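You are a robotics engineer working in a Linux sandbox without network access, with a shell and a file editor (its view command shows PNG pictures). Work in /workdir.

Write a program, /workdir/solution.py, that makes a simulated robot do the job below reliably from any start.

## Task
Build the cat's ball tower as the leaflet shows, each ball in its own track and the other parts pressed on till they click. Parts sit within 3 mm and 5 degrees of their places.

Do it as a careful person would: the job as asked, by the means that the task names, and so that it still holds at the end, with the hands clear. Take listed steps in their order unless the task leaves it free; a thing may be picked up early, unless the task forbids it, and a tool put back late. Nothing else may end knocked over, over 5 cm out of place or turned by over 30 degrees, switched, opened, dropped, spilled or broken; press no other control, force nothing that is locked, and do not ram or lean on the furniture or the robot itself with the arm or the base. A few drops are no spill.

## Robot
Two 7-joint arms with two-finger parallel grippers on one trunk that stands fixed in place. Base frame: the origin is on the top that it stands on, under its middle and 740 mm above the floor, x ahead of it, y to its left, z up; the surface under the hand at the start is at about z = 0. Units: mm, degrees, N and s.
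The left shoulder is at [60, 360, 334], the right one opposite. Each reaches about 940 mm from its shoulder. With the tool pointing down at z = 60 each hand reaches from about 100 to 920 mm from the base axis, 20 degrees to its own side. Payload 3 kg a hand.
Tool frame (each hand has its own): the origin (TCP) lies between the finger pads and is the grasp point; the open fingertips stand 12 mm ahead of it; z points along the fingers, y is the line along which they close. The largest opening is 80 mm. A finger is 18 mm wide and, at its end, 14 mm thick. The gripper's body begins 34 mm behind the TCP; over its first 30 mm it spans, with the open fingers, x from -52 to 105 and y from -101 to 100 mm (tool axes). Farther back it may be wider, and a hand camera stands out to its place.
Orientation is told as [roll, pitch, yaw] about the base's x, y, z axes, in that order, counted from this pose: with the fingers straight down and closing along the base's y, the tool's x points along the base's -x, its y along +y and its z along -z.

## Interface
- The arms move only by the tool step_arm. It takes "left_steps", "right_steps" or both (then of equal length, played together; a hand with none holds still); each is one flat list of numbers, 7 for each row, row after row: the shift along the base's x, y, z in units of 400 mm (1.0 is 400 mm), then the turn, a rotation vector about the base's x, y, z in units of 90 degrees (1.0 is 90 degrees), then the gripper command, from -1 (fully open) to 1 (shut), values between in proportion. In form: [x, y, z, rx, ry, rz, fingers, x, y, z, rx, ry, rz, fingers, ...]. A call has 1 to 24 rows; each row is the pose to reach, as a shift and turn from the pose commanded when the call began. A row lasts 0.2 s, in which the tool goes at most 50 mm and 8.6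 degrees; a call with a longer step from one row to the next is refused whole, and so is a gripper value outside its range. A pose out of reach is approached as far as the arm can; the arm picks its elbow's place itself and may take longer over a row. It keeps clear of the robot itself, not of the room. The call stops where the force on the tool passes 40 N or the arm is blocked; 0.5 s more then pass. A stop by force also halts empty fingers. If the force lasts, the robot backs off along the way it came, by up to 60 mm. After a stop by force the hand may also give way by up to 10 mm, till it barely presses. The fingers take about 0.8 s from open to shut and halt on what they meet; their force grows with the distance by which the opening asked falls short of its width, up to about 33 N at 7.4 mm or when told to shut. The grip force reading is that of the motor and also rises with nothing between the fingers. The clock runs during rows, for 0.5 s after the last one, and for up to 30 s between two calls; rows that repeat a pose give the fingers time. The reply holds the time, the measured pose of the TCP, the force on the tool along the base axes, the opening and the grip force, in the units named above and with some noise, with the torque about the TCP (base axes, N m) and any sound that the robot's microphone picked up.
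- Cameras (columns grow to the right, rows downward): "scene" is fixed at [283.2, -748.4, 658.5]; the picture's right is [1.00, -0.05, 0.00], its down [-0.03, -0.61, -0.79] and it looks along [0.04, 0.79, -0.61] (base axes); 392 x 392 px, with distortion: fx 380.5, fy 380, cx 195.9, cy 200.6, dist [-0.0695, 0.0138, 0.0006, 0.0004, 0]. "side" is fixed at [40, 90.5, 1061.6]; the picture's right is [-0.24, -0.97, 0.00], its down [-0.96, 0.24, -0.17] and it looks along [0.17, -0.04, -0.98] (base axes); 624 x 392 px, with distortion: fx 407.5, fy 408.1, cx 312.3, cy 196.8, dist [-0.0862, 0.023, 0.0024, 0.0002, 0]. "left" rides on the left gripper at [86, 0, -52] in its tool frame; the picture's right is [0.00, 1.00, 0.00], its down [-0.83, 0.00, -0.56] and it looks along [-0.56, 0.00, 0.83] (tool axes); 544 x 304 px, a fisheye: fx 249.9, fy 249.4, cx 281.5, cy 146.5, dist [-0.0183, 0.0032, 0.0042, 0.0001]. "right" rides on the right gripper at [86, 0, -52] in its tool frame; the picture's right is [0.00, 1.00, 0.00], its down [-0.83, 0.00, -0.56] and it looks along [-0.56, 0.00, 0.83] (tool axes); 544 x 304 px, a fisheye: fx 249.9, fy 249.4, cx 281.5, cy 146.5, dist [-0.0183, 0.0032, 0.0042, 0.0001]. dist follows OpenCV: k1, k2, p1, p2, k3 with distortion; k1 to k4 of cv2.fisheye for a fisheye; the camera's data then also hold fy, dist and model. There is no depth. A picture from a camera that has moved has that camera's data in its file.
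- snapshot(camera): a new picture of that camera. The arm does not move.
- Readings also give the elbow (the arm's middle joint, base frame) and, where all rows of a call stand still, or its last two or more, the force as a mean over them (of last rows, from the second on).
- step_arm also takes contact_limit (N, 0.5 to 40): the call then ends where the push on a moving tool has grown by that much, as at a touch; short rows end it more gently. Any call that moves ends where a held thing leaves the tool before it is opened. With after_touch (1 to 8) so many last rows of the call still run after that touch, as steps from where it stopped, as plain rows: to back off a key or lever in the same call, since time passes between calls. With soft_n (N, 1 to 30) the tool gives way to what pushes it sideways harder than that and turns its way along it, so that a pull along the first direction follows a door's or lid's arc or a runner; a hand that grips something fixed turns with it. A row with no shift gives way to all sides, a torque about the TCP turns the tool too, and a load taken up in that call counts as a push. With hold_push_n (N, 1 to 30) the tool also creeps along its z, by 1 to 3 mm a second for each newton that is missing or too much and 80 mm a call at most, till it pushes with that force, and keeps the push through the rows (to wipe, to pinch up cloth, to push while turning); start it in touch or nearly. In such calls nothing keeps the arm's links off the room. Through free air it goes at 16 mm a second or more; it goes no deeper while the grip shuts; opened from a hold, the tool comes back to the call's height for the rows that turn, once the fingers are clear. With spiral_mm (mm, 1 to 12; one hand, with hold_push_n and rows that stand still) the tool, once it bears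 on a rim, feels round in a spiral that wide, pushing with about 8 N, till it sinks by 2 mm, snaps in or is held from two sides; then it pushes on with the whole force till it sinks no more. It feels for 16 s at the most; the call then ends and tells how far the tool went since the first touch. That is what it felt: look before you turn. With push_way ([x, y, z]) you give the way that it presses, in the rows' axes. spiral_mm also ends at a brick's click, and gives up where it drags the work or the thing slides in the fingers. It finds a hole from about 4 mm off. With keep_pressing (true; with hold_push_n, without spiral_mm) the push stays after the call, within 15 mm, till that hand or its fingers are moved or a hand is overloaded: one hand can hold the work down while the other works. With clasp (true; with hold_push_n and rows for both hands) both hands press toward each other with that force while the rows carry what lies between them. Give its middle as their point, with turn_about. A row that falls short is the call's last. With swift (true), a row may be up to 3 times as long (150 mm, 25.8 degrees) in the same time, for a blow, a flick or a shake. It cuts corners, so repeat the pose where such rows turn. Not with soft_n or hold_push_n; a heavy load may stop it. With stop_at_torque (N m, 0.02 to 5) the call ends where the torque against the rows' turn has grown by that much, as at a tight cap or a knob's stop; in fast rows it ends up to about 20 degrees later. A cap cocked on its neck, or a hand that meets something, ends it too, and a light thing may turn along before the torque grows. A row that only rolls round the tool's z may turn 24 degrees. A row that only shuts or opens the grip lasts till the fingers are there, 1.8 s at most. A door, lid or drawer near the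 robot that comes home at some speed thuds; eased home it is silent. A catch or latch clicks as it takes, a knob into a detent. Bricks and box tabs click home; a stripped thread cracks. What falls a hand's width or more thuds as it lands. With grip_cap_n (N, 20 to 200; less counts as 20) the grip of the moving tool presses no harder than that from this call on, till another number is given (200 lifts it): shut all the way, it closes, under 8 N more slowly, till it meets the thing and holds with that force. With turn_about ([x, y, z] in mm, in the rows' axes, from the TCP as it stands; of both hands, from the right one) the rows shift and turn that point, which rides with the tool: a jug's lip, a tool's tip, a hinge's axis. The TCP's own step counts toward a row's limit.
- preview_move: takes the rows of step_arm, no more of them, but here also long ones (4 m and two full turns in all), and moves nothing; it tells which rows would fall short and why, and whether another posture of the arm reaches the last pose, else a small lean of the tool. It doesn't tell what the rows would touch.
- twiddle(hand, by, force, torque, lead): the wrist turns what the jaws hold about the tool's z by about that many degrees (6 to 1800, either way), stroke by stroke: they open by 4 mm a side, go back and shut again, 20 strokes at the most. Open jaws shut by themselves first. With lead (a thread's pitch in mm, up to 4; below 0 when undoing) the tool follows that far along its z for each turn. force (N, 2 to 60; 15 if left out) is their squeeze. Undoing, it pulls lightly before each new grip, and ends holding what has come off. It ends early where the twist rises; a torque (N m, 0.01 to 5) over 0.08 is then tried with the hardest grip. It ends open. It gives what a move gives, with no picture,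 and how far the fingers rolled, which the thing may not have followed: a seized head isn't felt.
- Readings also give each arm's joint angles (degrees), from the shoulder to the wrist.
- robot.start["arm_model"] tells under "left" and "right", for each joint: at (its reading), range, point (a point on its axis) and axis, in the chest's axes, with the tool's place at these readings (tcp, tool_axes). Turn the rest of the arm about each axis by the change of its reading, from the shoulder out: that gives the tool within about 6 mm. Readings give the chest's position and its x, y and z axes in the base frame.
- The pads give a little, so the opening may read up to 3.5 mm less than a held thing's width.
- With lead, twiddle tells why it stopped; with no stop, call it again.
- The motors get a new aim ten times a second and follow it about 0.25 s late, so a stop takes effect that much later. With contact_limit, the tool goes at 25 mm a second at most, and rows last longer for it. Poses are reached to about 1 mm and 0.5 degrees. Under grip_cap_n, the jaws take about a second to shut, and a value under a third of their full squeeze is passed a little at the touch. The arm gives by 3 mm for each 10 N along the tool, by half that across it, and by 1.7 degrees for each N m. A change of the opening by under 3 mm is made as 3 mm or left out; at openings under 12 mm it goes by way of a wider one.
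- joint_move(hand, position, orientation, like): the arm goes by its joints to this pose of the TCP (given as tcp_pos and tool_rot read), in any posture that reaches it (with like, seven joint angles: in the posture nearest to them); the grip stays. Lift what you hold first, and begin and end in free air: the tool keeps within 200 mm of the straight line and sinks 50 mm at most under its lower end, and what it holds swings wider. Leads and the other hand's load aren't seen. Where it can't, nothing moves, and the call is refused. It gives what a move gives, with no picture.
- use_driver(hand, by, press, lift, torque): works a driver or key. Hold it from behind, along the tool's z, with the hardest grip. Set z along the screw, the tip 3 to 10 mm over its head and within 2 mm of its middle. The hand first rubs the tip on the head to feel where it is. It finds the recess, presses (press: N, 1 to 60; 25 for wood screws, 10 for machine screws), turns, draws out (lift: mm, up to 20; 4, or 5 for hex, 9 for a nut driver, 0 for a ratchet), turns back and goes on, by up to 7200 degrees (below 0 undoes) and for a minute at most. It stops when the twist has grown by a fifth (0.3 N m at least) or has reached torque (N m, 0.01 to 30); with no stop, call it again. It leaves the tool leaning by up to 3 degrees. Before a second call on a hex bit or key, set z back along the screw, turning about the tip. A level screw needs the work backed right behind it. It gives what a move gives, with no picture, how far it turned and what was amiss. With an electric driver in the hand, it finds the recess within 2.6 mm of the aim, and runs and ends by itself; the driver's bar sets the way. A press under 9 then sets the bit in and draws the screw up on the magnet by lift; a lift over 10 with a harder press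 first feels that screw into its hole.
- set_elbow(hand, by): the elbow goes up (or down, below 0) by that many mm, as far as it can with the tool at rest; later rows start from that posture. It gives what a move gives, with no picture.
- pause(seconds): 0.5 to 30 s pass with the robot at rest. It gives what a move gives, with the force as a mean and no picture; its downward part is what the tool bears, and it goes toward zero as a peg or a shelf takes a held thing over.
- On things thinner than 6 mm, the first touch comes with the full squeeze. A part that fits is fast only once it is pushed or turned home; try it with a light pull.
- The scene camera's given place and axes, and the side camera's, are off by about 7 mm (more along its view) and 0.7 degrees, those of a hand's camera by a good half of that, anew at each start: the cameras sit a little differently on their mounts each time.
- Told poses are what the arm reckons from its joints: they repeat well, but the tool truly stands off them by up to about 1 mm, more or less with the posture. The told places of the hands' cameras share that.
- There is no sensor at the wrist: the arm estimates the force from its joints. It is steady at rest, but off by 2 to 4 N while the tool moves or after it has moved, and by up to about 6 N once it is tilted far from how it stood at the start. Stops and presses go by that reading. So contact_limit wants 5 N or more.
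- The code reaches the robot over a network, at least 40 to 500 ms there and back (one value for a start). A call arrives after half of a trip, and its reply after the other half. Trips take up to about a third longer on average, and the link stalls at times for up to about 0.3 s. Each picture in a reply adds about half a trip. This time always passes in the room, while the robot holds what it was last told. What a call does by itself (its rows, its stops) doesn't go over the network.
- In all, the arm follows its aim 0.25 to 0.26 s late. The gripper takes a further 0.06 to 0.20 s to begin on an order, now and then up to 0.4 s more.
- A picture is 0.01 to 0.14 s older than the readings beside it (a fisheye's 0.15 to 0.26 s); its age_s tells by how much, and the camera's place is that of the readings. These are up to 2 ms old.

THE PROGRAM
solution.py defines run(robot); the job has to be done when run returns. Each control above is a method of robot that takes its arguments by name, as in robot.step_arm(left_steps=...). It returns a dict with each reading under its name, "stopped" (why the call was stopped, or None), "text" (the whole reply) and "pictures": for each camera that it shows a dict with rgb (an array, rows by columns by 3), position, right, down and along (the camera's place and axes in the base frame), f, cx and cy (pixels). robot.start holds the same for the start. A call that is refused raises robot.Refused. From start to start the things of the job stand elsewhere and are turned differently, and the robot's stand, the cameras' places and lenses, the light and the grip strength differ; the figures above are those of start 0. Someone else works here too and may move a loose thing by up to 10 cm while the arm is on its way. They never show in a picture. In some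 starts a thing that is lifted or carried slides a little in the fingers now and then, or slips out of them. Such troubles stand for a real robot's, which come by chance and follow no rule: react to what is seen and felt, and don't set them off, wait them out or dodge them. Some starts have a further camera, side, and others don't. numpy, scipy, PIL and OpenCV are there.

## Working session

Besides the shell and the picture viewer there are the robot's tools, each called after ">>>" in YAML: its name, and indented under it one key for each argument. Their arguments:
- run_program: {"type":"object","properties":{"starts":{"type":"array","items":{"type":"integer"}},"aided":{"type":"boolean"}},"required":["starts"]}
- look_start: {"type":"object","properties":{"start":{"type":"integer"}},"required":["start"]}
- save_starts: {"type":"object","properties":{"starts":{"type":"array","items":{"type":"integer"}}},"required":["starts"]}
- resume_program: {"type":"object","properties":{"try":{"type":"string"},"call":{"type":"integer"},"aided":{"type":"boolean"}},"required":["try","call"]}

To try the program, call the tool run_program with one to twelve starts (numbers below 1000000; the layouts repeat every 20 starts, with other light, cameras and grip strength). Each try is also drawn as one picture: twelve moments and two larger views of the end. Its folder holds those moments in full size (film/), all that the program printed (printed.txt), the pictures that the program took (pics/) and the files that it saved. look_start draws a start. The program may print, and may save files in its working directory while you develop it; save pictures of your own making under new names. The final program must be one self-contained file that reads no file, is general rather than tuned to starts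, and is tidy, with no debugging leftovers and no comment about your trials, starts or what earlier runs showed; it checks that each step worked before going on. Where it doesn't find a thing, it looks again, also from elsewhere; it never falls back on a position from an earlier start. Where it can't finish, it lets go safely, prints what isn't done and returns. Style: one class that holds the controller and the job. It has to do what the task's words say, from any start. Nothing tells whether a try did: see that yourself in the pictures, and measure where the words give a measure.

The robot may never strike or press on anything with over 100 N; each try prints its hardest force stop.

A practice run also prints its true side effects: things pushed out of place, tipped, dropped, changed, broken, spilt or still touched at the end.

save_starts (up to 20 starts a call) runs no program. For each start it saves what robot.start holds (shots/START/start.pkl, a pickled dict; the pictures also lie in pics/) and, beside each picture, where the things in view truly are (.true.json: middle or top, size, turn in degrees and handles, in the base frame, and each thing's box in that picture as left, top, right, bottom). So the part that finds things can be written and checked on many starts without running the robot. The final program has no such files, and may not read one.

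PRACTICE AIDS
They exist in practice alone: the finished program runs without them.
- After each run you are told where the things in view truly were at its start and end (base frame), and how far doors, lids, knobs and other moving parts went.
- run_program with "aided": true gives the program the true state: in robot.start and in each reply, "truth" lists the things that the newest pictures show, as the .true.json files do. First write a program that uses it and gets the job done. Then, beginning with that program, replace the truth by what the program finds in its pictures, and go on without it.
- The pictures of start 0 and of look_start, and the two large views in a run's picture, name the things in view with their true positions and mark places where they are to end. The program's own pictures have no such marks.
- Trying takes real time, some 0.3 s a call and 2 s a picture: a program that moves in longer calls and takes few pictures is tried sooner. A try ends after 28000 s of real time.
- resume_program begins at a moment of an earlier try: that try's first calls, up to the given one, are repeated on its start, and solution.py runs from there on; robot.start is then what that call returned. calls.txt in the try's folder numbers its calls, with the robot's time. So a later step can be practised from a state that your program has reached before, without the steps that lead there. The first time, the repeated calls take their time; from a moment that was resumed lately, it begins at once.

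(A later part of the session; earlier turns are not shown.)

View /workdir/v/s80.png

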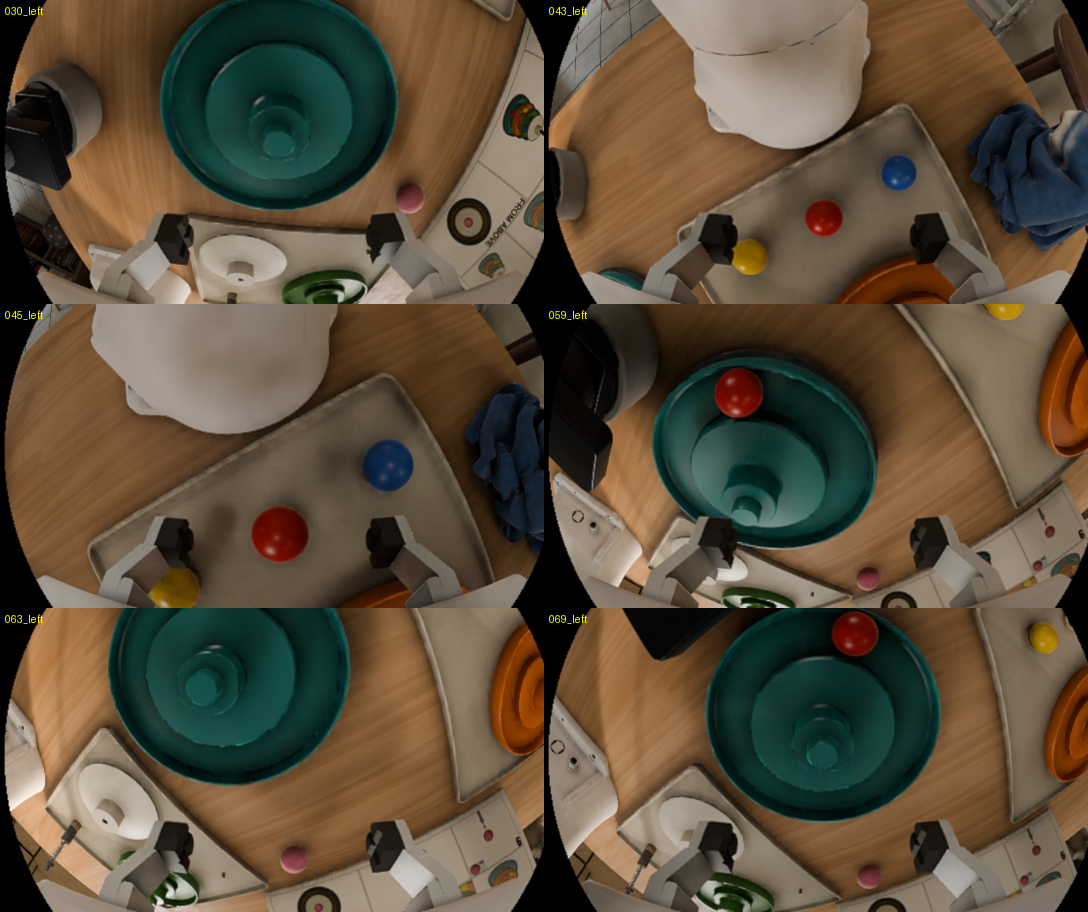

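>>> run_program:
  starts: [110,111,112,113,114,115,116,117,118,119]

```text
start 110: the program ran to its end; ended at 444 s after 248 calls; force stops 0; side effects: none; picture: runs/064_start110/film.png
truly, at the start (base frame, mm): cat tower base middle [324.0, -37.0, 34.0], turned 12.0 degrees; track ball middle [237.0, 280.0, 22.0], turned -89.0 degrees; track ball middle [237.0, 205.0, 22.0], turned -89.0 degrees; track ball middle [236.0, 355.0, 22.0], turned -89.0 degrees; middle ball track middle [391.0, 292.0, 32.0], turned -89.0 degrees; upper ball track middle [422.0, -365.0, 32.0], turned -85.0 degrees; tower roof middle [267.0, -290.0, 22.0], turned -85.0 degrees; spring stalk middle [263.0, -424.0, 58.0], turned -85.0 degrees; felt pompom middle [425.0, -220.0, 21.0], turned 126.0 degrees; cat tower leaflet middle [635.0, -40.0, 133.0], turned -90.0 degrees; first cat tower tray middle [342.0, 271.0, 6.0], turned -89.0 degrees; second cat tower tray middle [351.0, -331.0, 9.0], turned -85.0 degrees
truly, at the end (base frame, mm): cat tower base middle [323.0, -36.0, 34.0], turned 12.0 degrees; track ball middle [256.0, 1.0, 33.0], turned -79.0 degrees; track ball middle [267.0, -5.0, 77.0], turned -105.0 degrees; track ball middle [278.0, -10.0, 121.0], turned -71.0 degrees; middle ball track middle [323.0, -36.0, 84.0], turned -119.0 degrees; upper ball track middle [323.0, -36.0, 128.0], turned -55.0 degrees; tower roof middle [323.0, -36.0, 162.0], turned -70.0 degrees; spring stalk middle [323.0, -36.0, 220.0], turned -40.0 degrees; felt pompom middle [323.0, -36.0, 277.0], turned 64.0 degrees; blue t-shirt middle [349.0, 505.0, 39.0], its own corners (two of the hem, then the upper outer ends) [[353.0, 428.0, 7.0], [322.0, 511.0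, 2.0], [449.0, 525.0, 1.0], [277.0, 449.0, 3.0]], the middle of its top edge [424.0, 566.0, 7.0], 15% lying open; second cat tower tray middle [351.0, -331.0, 9.0], turned -85.0 degrees; first cat tower tray middle [342.0, 271.0, 6.0], turned -89.0 degrees
The tower is built.

start 111: the program ran to its end; ended at 388 s after 248 calls; force stops 0; side effects: none; picture: runs/064_start111/film.png
truly, at the start (base frame, mm): cat tower base middle [345.0, 14.0, 34.0], turned 91.0 degrees; track ball middle [228.0, 304.0, 22.0], turned -86.0 degrees; track ball middle [234.0, 229.0, 22.0], turned -86.0 degrees; track ball middle [223.0, 379.0, 22.0], turned -86.0 degrees; middle ball track middle [382.0, 325.0, 32.0], turned -86.0 degrees; upper ball track middle [408.0, -332.0, 32.0], turned -92.0 degrees; tower roof middle [262.0, -239.0, 22.0], turned -92.0 degrees; spring stalk middle [243.0, -372.0, 58.0], turned -92.0 degrees; felt pompom middle [379.0, -209.0, 21.0], turned -73.0 degrees; cat tower leaflet middle [635.0, -73.0, 133.0], turned -91.0 degrees; first cat tower tray middle [334.0, 302.0, 6.0], turned -86.0 degrees; blue t-shirt middle [349.0, 555.0, 39.0], its own corners (two of the hem, then the upper outer ends) [[353.0, 478.0, 7.0], [322.0, 561.0, 2.0], [449.0, 575.0, 1.0], [277.0, 499.0, 3.0]], the middle of its top edge [424.0, 616.0, 7.0], 15% lying open; second cat tower tray middle [341.0, -290.0, 9.0], turned -92.0 degrees
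truly, at the end (base frame, mm): cat tower base middle [343.0, 14.0, 34.0], turned 92.0 degrees; track ball middle [275.0, 53.0, 33.0], turned -74.0 degrees; track ball middle [287.0, 46.0, 77.0], turned -103.0 degrees; track ball middle [297.0, 42.0, 121.0], turned -92.0 degrees; middle ball track middle [343.0, 14.0, 84.0], turned -115.0 degrees; upper ball track middle [343.0, 14.0, 128.0], turned -61.0 degrees; tower roof middle [343.0, 14.0, 162.0], turned -77.0 degrees; spring stalk middle [343.0, 14.0, 220.0], turned -63.0 degrees; felt pompom middle [343.0, 14.0, 277.0], turned -59.0 degrees; blue t-shirt middle [349.0, 555.0, 39.0], its own corners (two of the hem, then the upper outer ends) [[353.0, 478.0, 7.0], [322.0, 561.0, 2.0], [449.0, 575.0, 1.0], [277.0, 499.0, 3.0]], the middle of its top edge [424.0, 616.0, 7.0], 15% lying open; first cat tower tray middle [334.0, 301.0, 6.0], turned -86.0 degrees; second cat tower tray middle [341.0, -290.0, 9.0], turned -92.0 degrees
The tower is built.

start 112: the program ran to its end; ended at 409 s after 249 calls; force stops 0; side effects: none; picture: runs/064_start112/film.png
truly, at the start (base frame, mm): cat tower base middle [252.0, -35.0, 34.0], turned -165.0 degrees; track ball middle [206.0, 272.0, 22.0], turned -91.0 degrees; track ball middle [204.0, 197.0, 22.0], turned -91.0 degrees; track ball middle [207.0, 347.0, 22.0], turned -91.0 degrees; middle ball track middle [361.0, 279.0, 32.0], turned -91.0 degrees; upper ball track middle [366.0, -363.0, 32.0], turned -90.0 degrees; tower roof middle [218.0, -274.0, 22.0], turned -90.0 degrees; spring stalk middle [203.0, -407.0, 58.0], turned -90.0 degrees; felt pompom middle [363.0, -228.0, 21.0], turned 117.0 degrees; cat tower leaflet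 middle [595.0, -60.0, 133.0], turned -90.0 degrees; second cat tower tray middle [298.0, -322.0, 9.0], turned -90.0 degrees; first cat tower tray middle [311.0, 260.0, 6.0], turned -91.0 degrees
truly, at the end (base frame, mm): cat tower base middle [252.0, -35.0, 34.0], turned -165.0 degrees; track ball middle [185.0, 5.0, 33.0], turned -83.0 degrees; track ball middle [196.0, -2.0, 77.0], turned -94.0 degrees; track ball middle [206.0, -8.0, 121.0], turned -88.0 degrees; middle ball track middle [252.0, -35.0, 84.0], turned -121.0 degrees; upper ball track middle [252.0, -35.0, 128.0], turned -60.0 degrees; tower roof middle [252.0, -35.0, 162.0], turned -76.0 degrees; spring stalk middle [252.0, -35.0, 220.0], turned -45.0 degrees; felt pompom middle [252.0, -35.0, 277.0], turned 86.0 degrees; blue t-shirt middle [299.0, 505.0, 39.0], its own corners (two of the hem, then the upper outer ends) [[303.0, 428.0, 7.0], [272.0, 511.0, 2.0], [399.0, 525.0, 1.0], [227.0, 449.0, 3.0]], the middle of its top edge [374.0, 566.0, 7.0], 15% lying open; second cat tower tray middle [298.0, -322.0, 9.0], turned -90.0 degrees; first cat tower tray middle [311.0, 260.0, 6.0], turned -91.0 degrees
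The tower is built.

start 113: the program ran to its end; ended at 394 s after 248 calls; force stops 0; side effects: none; picture: runs/064_start113/film.png
truly, at the start (base frame, mm): cat tower base middle [315.0, -34.0, 34.0], turned -72.0 degrees; track ball middle [289.0, 268.0, 22.0], turned -88.0 degrees; track ball middle [291.0, 193.0, 22.0], turned -88.0 degrees; track ball middle [287.0, 343.0, 22.0], turned -88.0 degrees; middle ball track middle [444.0, 283.0, 32.0], turned -88.0 degrees; upper ball track middle [453.0, -420.0, 32.0], turned -97.0 degrees; tower roof middle [317.0, -315.0, 22.0], turned -97.0 degrees; spring stalk middle [286.0, -445.0, 58.0], turned -97.0 degrees; felt pompom middle [498.0, 76.0, 17.0], turned 108.0 degrees; cat tower leaflet middle [692.0, -37.0, 133.0], turned -90.0 degrees; first cat tower tray middle [394.0, 261.0, 6.0], turned -88.0 degrees; blue t-shirt middle [399.0, 506.0, 39.0], its own corners (two of the hem, then the upper outer ends) [[403.0, 428.0, 7.0], [372.0, 511.0, 2.0], [498.0, 525.0, 1.0], [327.0, 449.0, 3.0]], the middle of its top edge [474.0, 566.0, 7.0], 15% lying open; second cat tower tray middle [390.0, -373.0, 9.0], turned -97.0 degrees
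truly, at the end (base frame, mm): cat tower base middle [314.0, -33.0, 34.0], turned -72.0 degrees; track ball middle [247.0, 6.0, 33.0], turned -118.0 degrees; track ball middle [258.0, -1.0, 77.0], turned -103.0 degrees; track ball middle [268.0, -8.0, 121.0], turned -82.0 degrees; middle ball track middle [314.0, -33.0, 84.0], turned -118.0 degrees; upper ball track middle [314.0, -33.0, 128.0], turned -67.0 degrees; tower roof middle [314.0, -33.0, 162.0], turned -67.0 degrees; spring stalk middle [314.0, -33.0, 220.0], turned -52.0 degrees; felt pompom middle [314.0, -33.0, 277.0], turned 116.0 degrees; blue t-shirt middle [399.0, 506.0, 39.0], its own corners (two of the hem, then the upper outer ends) [[403.0, 428.0, 7.0], [372.0, 511.0, 2.0], [498.0, 525.0, 1.0], [327.0, 449.0, 3.0]], the middle of its top edge [474.0, 566.0, 7.0], 15% lying open; second cat tower tray middle [390.0, -373.0, 9.0], turned -97.0 degrees; first cat tower tray middle [394.0, 261.0, 6.0], turned -88.0 degrees
The tower is built.

start 114: the program ran to its end; ended at 474 s after 250 calls; force stops 0; side effects: none; picture: runs/064_start114/film.png
truly, at the start (base frame, mm): cat tower base middle [315.0, -90.0, 34.0], turned -7.0 degrees; track ball middle [230.0, 227.0, 22.0], turned -90.0 degrees; track ball middle [229.0, 152.0, 22.0], turned -90.0 degrees; track ball middle [230.0, 302.0, 22.0], turned -90.0 degrees; middle ball track middle [385.0, 236.0, 32.0], turned -90.0 degrees; upper ball track middle [414.0, -402.0, 32.0], turned -88.0 degrees; tower roof middle [263.0, -320.0, 22.0], turned -88.0 degrees; spring stalk middle [253.0, -453.0, 58.0], turned -88.0 degrees; felt pompom middle [383.0, -249.0, 21.0], turned 151.0 degrees; second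 cat tower tray middle [345.0, -365.0, 9.0], turned -88.0 degrees; cat tower leaflet middle [636.0, -72.0, 133.0], turned -87.0 degrees; first cat tower tray middle [335.0, 217.0, 6.0], turned -90.0 degrees
truly, at the end (base frame, mm): cat tower base middle [314.0, -90.0, 34.0], turned -7.0 degrees; track ball middle [246.0, -51.0, 33.0], turned -80.0 degrees; track ball middle [257.0, -58.0, 77.0], turned -91.0 degrees; track ball middle [267.0, -64.0, 121.0], turned -72.0 degrees; middle ball track middle [314.0, -90.0, 84.0], turned -105.0 degrees; upper ball track middle [314.0, -90.0, 128.0], turned -57.0 degrees; tower roof middle [314.0, -90.0, 162.0], turned -57.0 degrees; spring stalk middle [314.0, -90.0, 220.0], turned -43.0 degrees; felt pompom middle [314.0, -90.0, 277.0], turned -88.0 degrees; blue t-shirt middle [349.0, 456.0, 39.0], its own corners (two of the hem, then the upper outer ends) [[353.0, 378.0, 7.0], [322.0, 461.0, 2.0], [448.0, 475.0, 1.0], [277.0, 399.0, 3.0]], the middle of its top edge [424.0, 516.0, 7.0], 15% lying open; second cat tower tray middle [345.0, -365.0, 9.0], turned -88.0 degrees; first cat tower tray middle [335.0, 217.0, 6.0], turned -90.0 degrees
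The tower is built.

start 115: the program ran to its end; ended at 385 s after 248 calls; force stops 0; side effects: none; picture: runs/064_start115/film.png
truly, at the start (base frame, mm): cat tower base middle [376.0, -15.0, 34.0], turned -98.0 degrees; track ball middle [281.0, 271.0, 22.0], turned -83.0 degrees; track ball middle [290.0, 196.0, 22.0], turned -83.0 degrees; track ball middle [273.0, 345.0, 22.0], turned -83.0 degrees; middle ball track middle [434.0, 299.0, 32.0], turned -83.0 degrees; upper ball track middle [463.0, -332.0, 32.0], turned -89.0 degrees; tower roof middle [315.0, -245.0, 22.0], turned -89.0 degrees; spring stalk middle [301.0, -379.0, 58.0], turned -89.0 degrees; felt pompom middle [431.0, -193.0, 21.0], turned 12.0 degrees; cat tower leaflet middle [688.0, -67.0, 133.0], turned -89.0 degrees; first cat tower tray middle [387.0, 273.0, 6.0], turned -83.0 degrees; second cat tower tray middle [395.0, -293.0, 9.0], turned -89.0 degrees; blue t-shirt middle [399.0, 555.0, 39.0], its own corners (two of the hem, then the upper outer ends) [[403.0, 478.0, 7.0], [372.0, 561.0, 2.0], [499.0, 575.0, 1.0], [327.0, 499.0, 3.0]], the middle of its top edge [474.0, 616.0, 7.0], 15% lying open
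truly, at the end (base frame, mm): cat tower base middle [376.0, -14.0, 34.0], turned -98.0 degrees; track ball middle [309.0, 25.0, 33.0], turned -85.0 degrees; track ball middle [320.0, 18.0, 77.0], turned -98.0 degrees; track ball middle [330.0, 12.0, 121.0], turned -90.0 degrees; middle ball track middle [376.0, -14.0, 84.0], turned -113.0 degrees; upper ball track middle [376.0, -14.0, 128.0], turned -59.0 degrees; tower roof middle [376.0, -14.0, 162.0], turned -76.0 degrees; spring stalk middle [376.0, -14.0, 220.0], turned -60.0 degrees; felt pompom middle [376.0, -14.0, 277.0], turned -32.0 degrees; blue t-shirt middle [399.0, 555.0, 39.0], its own corners (two of the hem, then the upper outer ends) [[403.0, 478.0, 7.0], [372.0, 561.0, 2.0], [499.0, 575.0, 1.0], [327.0, 499.0, 3.0]], the middle of its top edge [474.0, 616.0, 7.0], 15% lying open; second cat tower tray middle [395.0, -293.0, 9.0], turned -89.0 degrees; first cat tower tray middle [387.0, 273.0, 6.0], turned -83.0 degrees
The tower is built.

start 116: the program ran to its end; ended at 425 s after 269 calls; force stops 0; side effects: none; picture: runs/064_start116/film.png
truly, at the start (base frame, mm): cat tower base middle [365.0, -30.0, 34.0], turned -92.0 degrees; track ball middle [279.0, 270.0, 22.0], turned -90.0 degrees; track ball middle [280.0, 195.0, 22.0], turned -90.0 degrees; track ball middle [279.0, 345.0, 22.0], turned -90.0 degrees; middle ball track middle [434.0, 281.0, 32.0], turned -90.0 degrees; upper ball track middle [461.0, -400.0, 32.0], turned -85.0 degrees; tower roof middle [306.0, -326.0, 22.0], turned -85.0 degrees; spring stalk middle [303.0, -460.0, 58.0], turned -85.0 degrees; felt pompom middle [519.0, -37.0, 17.0], turned -99.0 degrees; cat tower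 leaflet middle [672.0, 32.0, 133.0], turned -94.0 degrees; first cat tower tray middle [384.0, 261.0, 6.0], turned -90.0 degrees; second cat tower tray middle [390.0, -366.0, 9.0], turned -85.0 degrees; blue t-shirt middle [399.0, 506.0, 39.0], its own corners (two of the hem, then the upper outer ends) [[403.0, 428.0, 7.0], [372.0, 511.0, 2.0], [498.0, 525.0, 1.0], [327.0, 449.0, 3.0]], the middle of its top edge [474.0, 566.0, 7.0], 15% lying open
truly, at the end (base frame, mm): cat tower base middle [365.0, -29.0, 34.0], turned -92.0 degrees; track ball middle [297.0, 10.0, 33.0], turned -120.0 degrees; track ball middle [309.0, 3.0, 77.0], turned -104.0 degrees; track ball middle [320.0, -2.0, 121.0], turned -82.0 degrees; middle ball track middle [365.0, -29.0, 84.0], turned -120.0 degrees; upper ball track middle [365.0, -29.0, 128.0], turned -54.0 degrees; tower roof middle [365.0, -29.0, 162.0], turned -54.0 degrees; spring stalk middle [365.0, -29.0, 220.0], turned -40.0 degrees; felt pompom middle [365.0, -29.0, 277.0], turned -130.0 degrees; blue t-shirt middle [399.0, 506.0, 39.0], its own corners (two of the hem, then the upper outer ends) [[403.0, 428.0, 7.0], [372.0, 511.0, 2.0], [498.0, 525.0, 1.0], [327.0, 449.0, 3.0]], the middle of its top edge [474.0, 566.0, 7.0], 15% lying open; second cat tower tray middle [389.0, -361.0, 9.0], turned -85.0 degrees; first cat tower tray middle [384.0, 261.0, 6.0], turned -90.0 degrees
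The tower is built.

start 117: the program ran to its end; ended at 467 s after 246 calls; force stops 0; side effects: none; picture: runs/064_start117/film.png
truly, at the start (base frame, mm): cat tower base middle [288.0, -42.0, 34.0], turned -62.0 degrees; track ball middle [250.0, 262.0, 22.0], turned -90.0 degrees; track ball middle [250.0, 187.0, 22.0], turned -90.0 degrees; track ball middle [251.0, 337.0, 22.0], turned -90.0 degrees; middle ball track middle [405.0, 271.0, 32.0], turned -90.0 degrees; upper ball track middle [407.0, -384.0, 32.0], turned -92.0 degrees; tower roof middle [262.0, -292.0, 22.0], turned -92.0 degrees; spring stalk middle [243.0, -425.0, 58.0], turned -92.0 degrees; felt pompom middle [489.0, -65.0, 17.0], turned 143.0 degrees; cat tower leaflet middle [634.0, -10.0, 133.0], turned -88.0 degrees; first cat tower tray middle [355.0, 252.0, 6.0], turned -90.0 degrees; second cat tower tray middle [340.0, -343.0, 9.0], turned -92.0 degrees; blue t-shirt middle [349.0, 505.0, 39.0], its own corners (two of the hem, then the upper outer ends) [[353.0, 428.0, 7.0], [322.0, 511.0, 2.0], [449.0, 525.0, 1.0], [277.0, 449.0, 3.0]], the middle of its top edge [424.0, 566.0, 7.0], 15% lying open
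truly, at the end (base frame, mm): cat tower base middle [287.0, -41.0, 34.0], turned -63.0 degrees; track ball middle [220.0, -2.0, 33.0], turned -80.0 degrees; track ball middle [232.0, -9.0, 77.0], turned -106.0 degrees; track ball middle [241.0, -15.0, 121.0], turned -84.0 degrees; middle ball track middle [287.0, -41.0, 84.0], turned -121.0 degrees; upper ball track middle [287.0, -41.0, 128.0], turned -62.0 degrees; tower roof middle [287.0, -41.0, 162.0], turned -76.0 degrees; spring stalk middle [287.0, -41.0, 220.0], turned -47.0 degrees; felt pompom middle [287.0, -41.0, 277.0], turned 158.0 degrees; blue t-shirt middle [349.0, 505.0, 39.0], its own corners (two of the hem, then the upper outer ends) [[353.0, 428.0, 7.0], [322.0, 511.0, 2.0], [449.0, 525.0, 1.0], [277.0, 449.0, 3.0]], the middle of its top edge [424.0, 566.0, 7.0], 15% lying open; second cat tower tray middle [340.0, -343.0, 9.0], turned -92.0 degrees; first cat tower tray middle [355.0, 252.0, 6.0], turned -90.0 degrees
The tower is built.

start 118: the program ran to its end; ended at 434 s after 281 calls; force stops 0; side effects: none; picture: runs/064_start118/film.png
truly, at the start (base frame, mm): cat tower base middle [316.0, -16.0, 34.0], turned -90.0 degrees; track ball middle [233.0, 253.0, 22.0], turned -90.0 degrees; track ball middle [233.0, 178.0, 22.0], turned -90.0 degrees; track ball middle [233.0, 328.0, 22.0], turned -90.0 degrees; middle ball track middle [388.0, 263.0, 32.0], turned -90.0 degrees; upper ball track middle [410.0, -374.0, 32.0], turned -91.0 degrees; tower roof middle [264.0, -283.0, 22.0], turned -91.0 degrees; spring stalk middle [246.0, -416.0, 58.0], turned -91.0 degrees; felt pompom middle [476.0, -183.0, 17.0], turned -101.0 degrees; cat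 tower leaflet middle [635.0, -80.0, 133.0], turned -91.0 degrees; first cat tower tray middle [338.0, 243.0, 6.0], turned -90.0 degrees; second cat tower tray middle [343.0, -333.0, 9.0], turned -91.0 degrees
truly, at the end (base frame, mm): cat tower base middle [316.0, -15.0, 34.0], turned -90.0 degrees; track ball middle [249.0, 24.0, 33.0], turned -78.0 degrees; track ball middle [259.0, 15.0, 77.0], turned -92.0 degrees; track ball middle [269.0, 11.0, 121.0], turned -85.0 degrees; middle ball track middle [316.0, -15.0, 84.0], turned -105.0 degrees; upper ball track middle [316.0, -15.0, 128.0], turned -61.0 degrees; tower roof middle [316.0, -15.0, 162.0], turned -77.0 degrees; spring stalk middle [316.0, -15.0, 220.0], turned -46.0 degrees; felt pompom middle [316.0, -15.0, 277.0], turned -148.0 degrees; blue t-shirt middle [349.0, 505.0, 39.0], its own corners (two of the hem, then the upper outer ends) [[353.0, 428.0, 7.0], [322.0, 511.0, 2.0], [449.0, 525.0, 1.0], [277.0, 449.0, 3.0]], the middle of its top edge [424.0, 566.0, 7.0], 15% lying open; second cat tower tray middle [343.0, -333.0, 9.0], turned -91.0 degrees; first cat tower tray middle [338.0, 243.0, 6.0], turned -90.0 degrees
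adding the green part: the green part has moved
adding the green part: the green part has moved
The tower is built.

start 119: the program ran to its end; ended at 369 s after 244 calls; force stops 0; side effects: none; picture: runs/064_start119/film.png
truly, at the start (base frame, mm): cat tower base middle [276.0, -32.0, 34.0], turned -164.0 degrees; track ball middle [255.0, 258.0, 22.0], turned -90.0 degrees; track ball middle [255.0, 183.0, 22.0], turned -90.0 degrees; track ball middle [255.0, 333.0, 22.0], turned -90.0 degrees; middle ball track middle [410.0, 269.0, 32.0], turned -90.0 degrees; upper ball track middle [411.0, -386.0, 32.0], turned -94.0 degrees; tower roof middle [270.0, -287.0, 22.0], turned -94.0 degrees; spring stalk middle [245.0, -419.0, 58.0], turned -94.0 degrees; felt pompom middle [427.0, -243.0, 21.0], turned 99.0 degrees; cat tower leaflet middle [642.0, -24.0, 133.0], turned -89.0 degrees; second cat tower tray middle [346.0, -341.0, 9.0], turned -94.0 degrees; first cat tower tray middle [360.0, 249.0, 6.0], turned -90.0 degrees
truly, at the end (base frame, mm): cat tower base middle [274.0, -32.0, 34.0], turned -163.0 degrees; track ball middle [208.0, 7.0, 33.0], turned -77.0 degrees; track ball middle [219.0, 1.0, 77.0], turned -89.0 degrees; track ball middle [230.0, -4.0, 121.0], turned -81.0 degrees; middle ball track middle [274.0, -32.0, 84.0], turned -120.0 degrees; upper ball track middle [274.0, -32.0, 128.0], turned -63.0 degrees; tower roof middle [274.0, -32.0, 162.0], turned -79.0 degrees; spring stalk middle [274.0, -32.0, 220.0], turned -49.0 degrees; felt pompom middle [274.0, -32.0, 277.0], turned 51.0 degrees; blue t-shirt middle [349.0, 505.0, 39.0], its own corners (two of the hem, then the upper outer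 ends) [[353.0, 428.0, 7.0], [322.0, 511.0, 2.0], [449.0, 525.0, 1.0], [277.0, 449.0, 3.0]], the middle of its top edge [424.0, 566.0, 7.0], 15% lying open; second cat tower tray middle [346.0, -341.0, 9.0], turned -94.0 degrees; first cat tower tray middle [361.0, 249.0, 6.0], turned -90.0 degrees
The tower is built.
```

View /workdir/runs/064_start118/film.png

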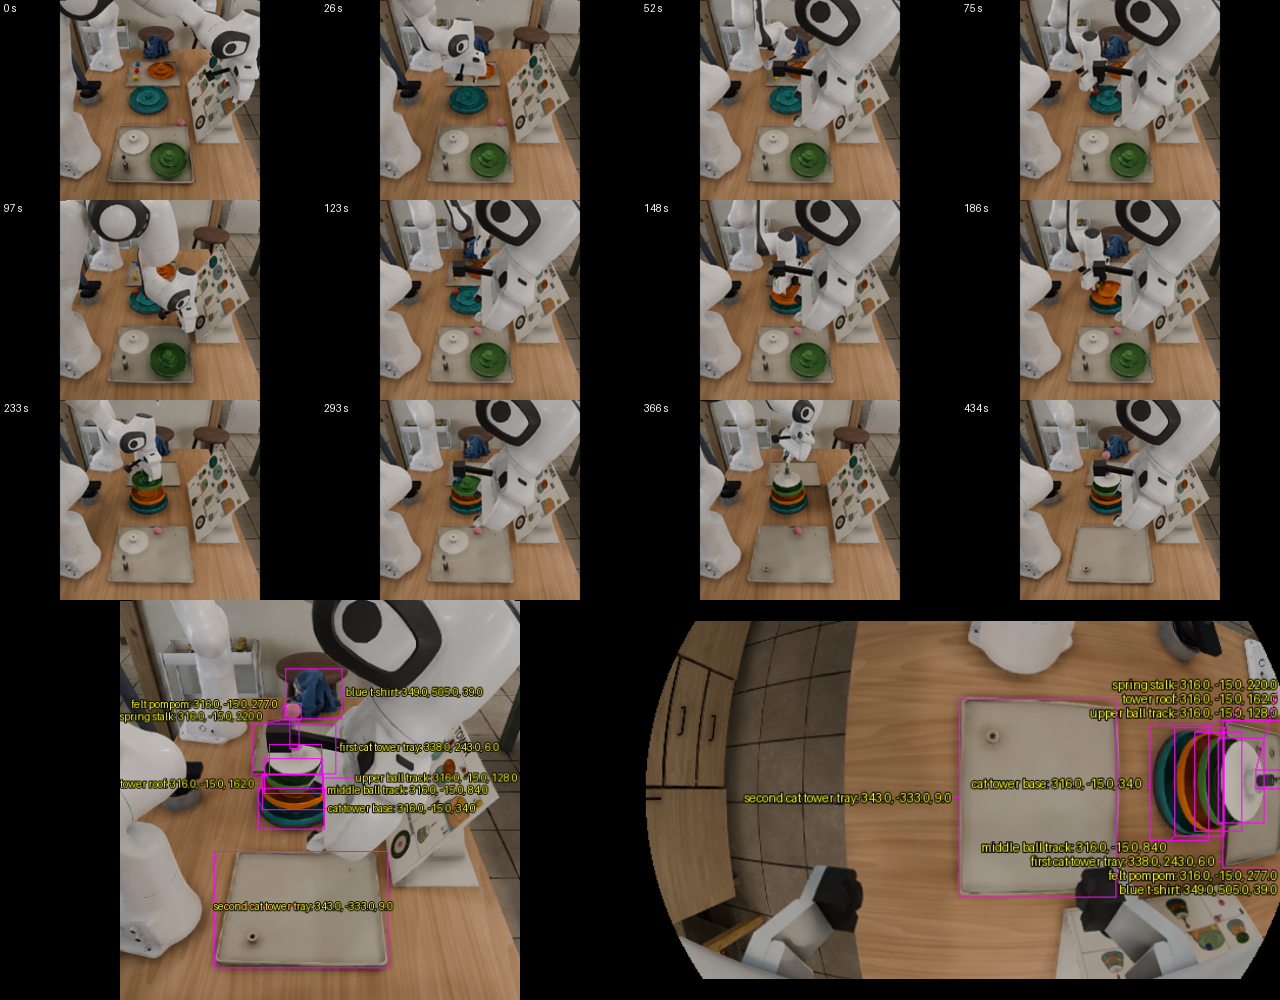

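```bash
cd /workdir && cmp solution.py runs/064_start119/solution.py && cmp solution.py runs/063_start80/solution.py && cmp solution.py final_v5.py && echo same; grep -nE "open\(|pickle|truth|imwrite|imread|np\.(load|save)" solution.py; grep -n "^import\|^from\|^class\|^def " solution.py; grep -c "No click" runs/06[34]_*/printed.txt | grep -v ":0"
```

```text
same
7:import cv2
8:import numpy as np
9:from scipy.ndimage import distance_transform_edt, map_coordinates
10:from scipy.optimize import least_squares
11:from scipy.spatial.transform import Rotation
83:class TowerBuilder:
1332:def run(robot):
```

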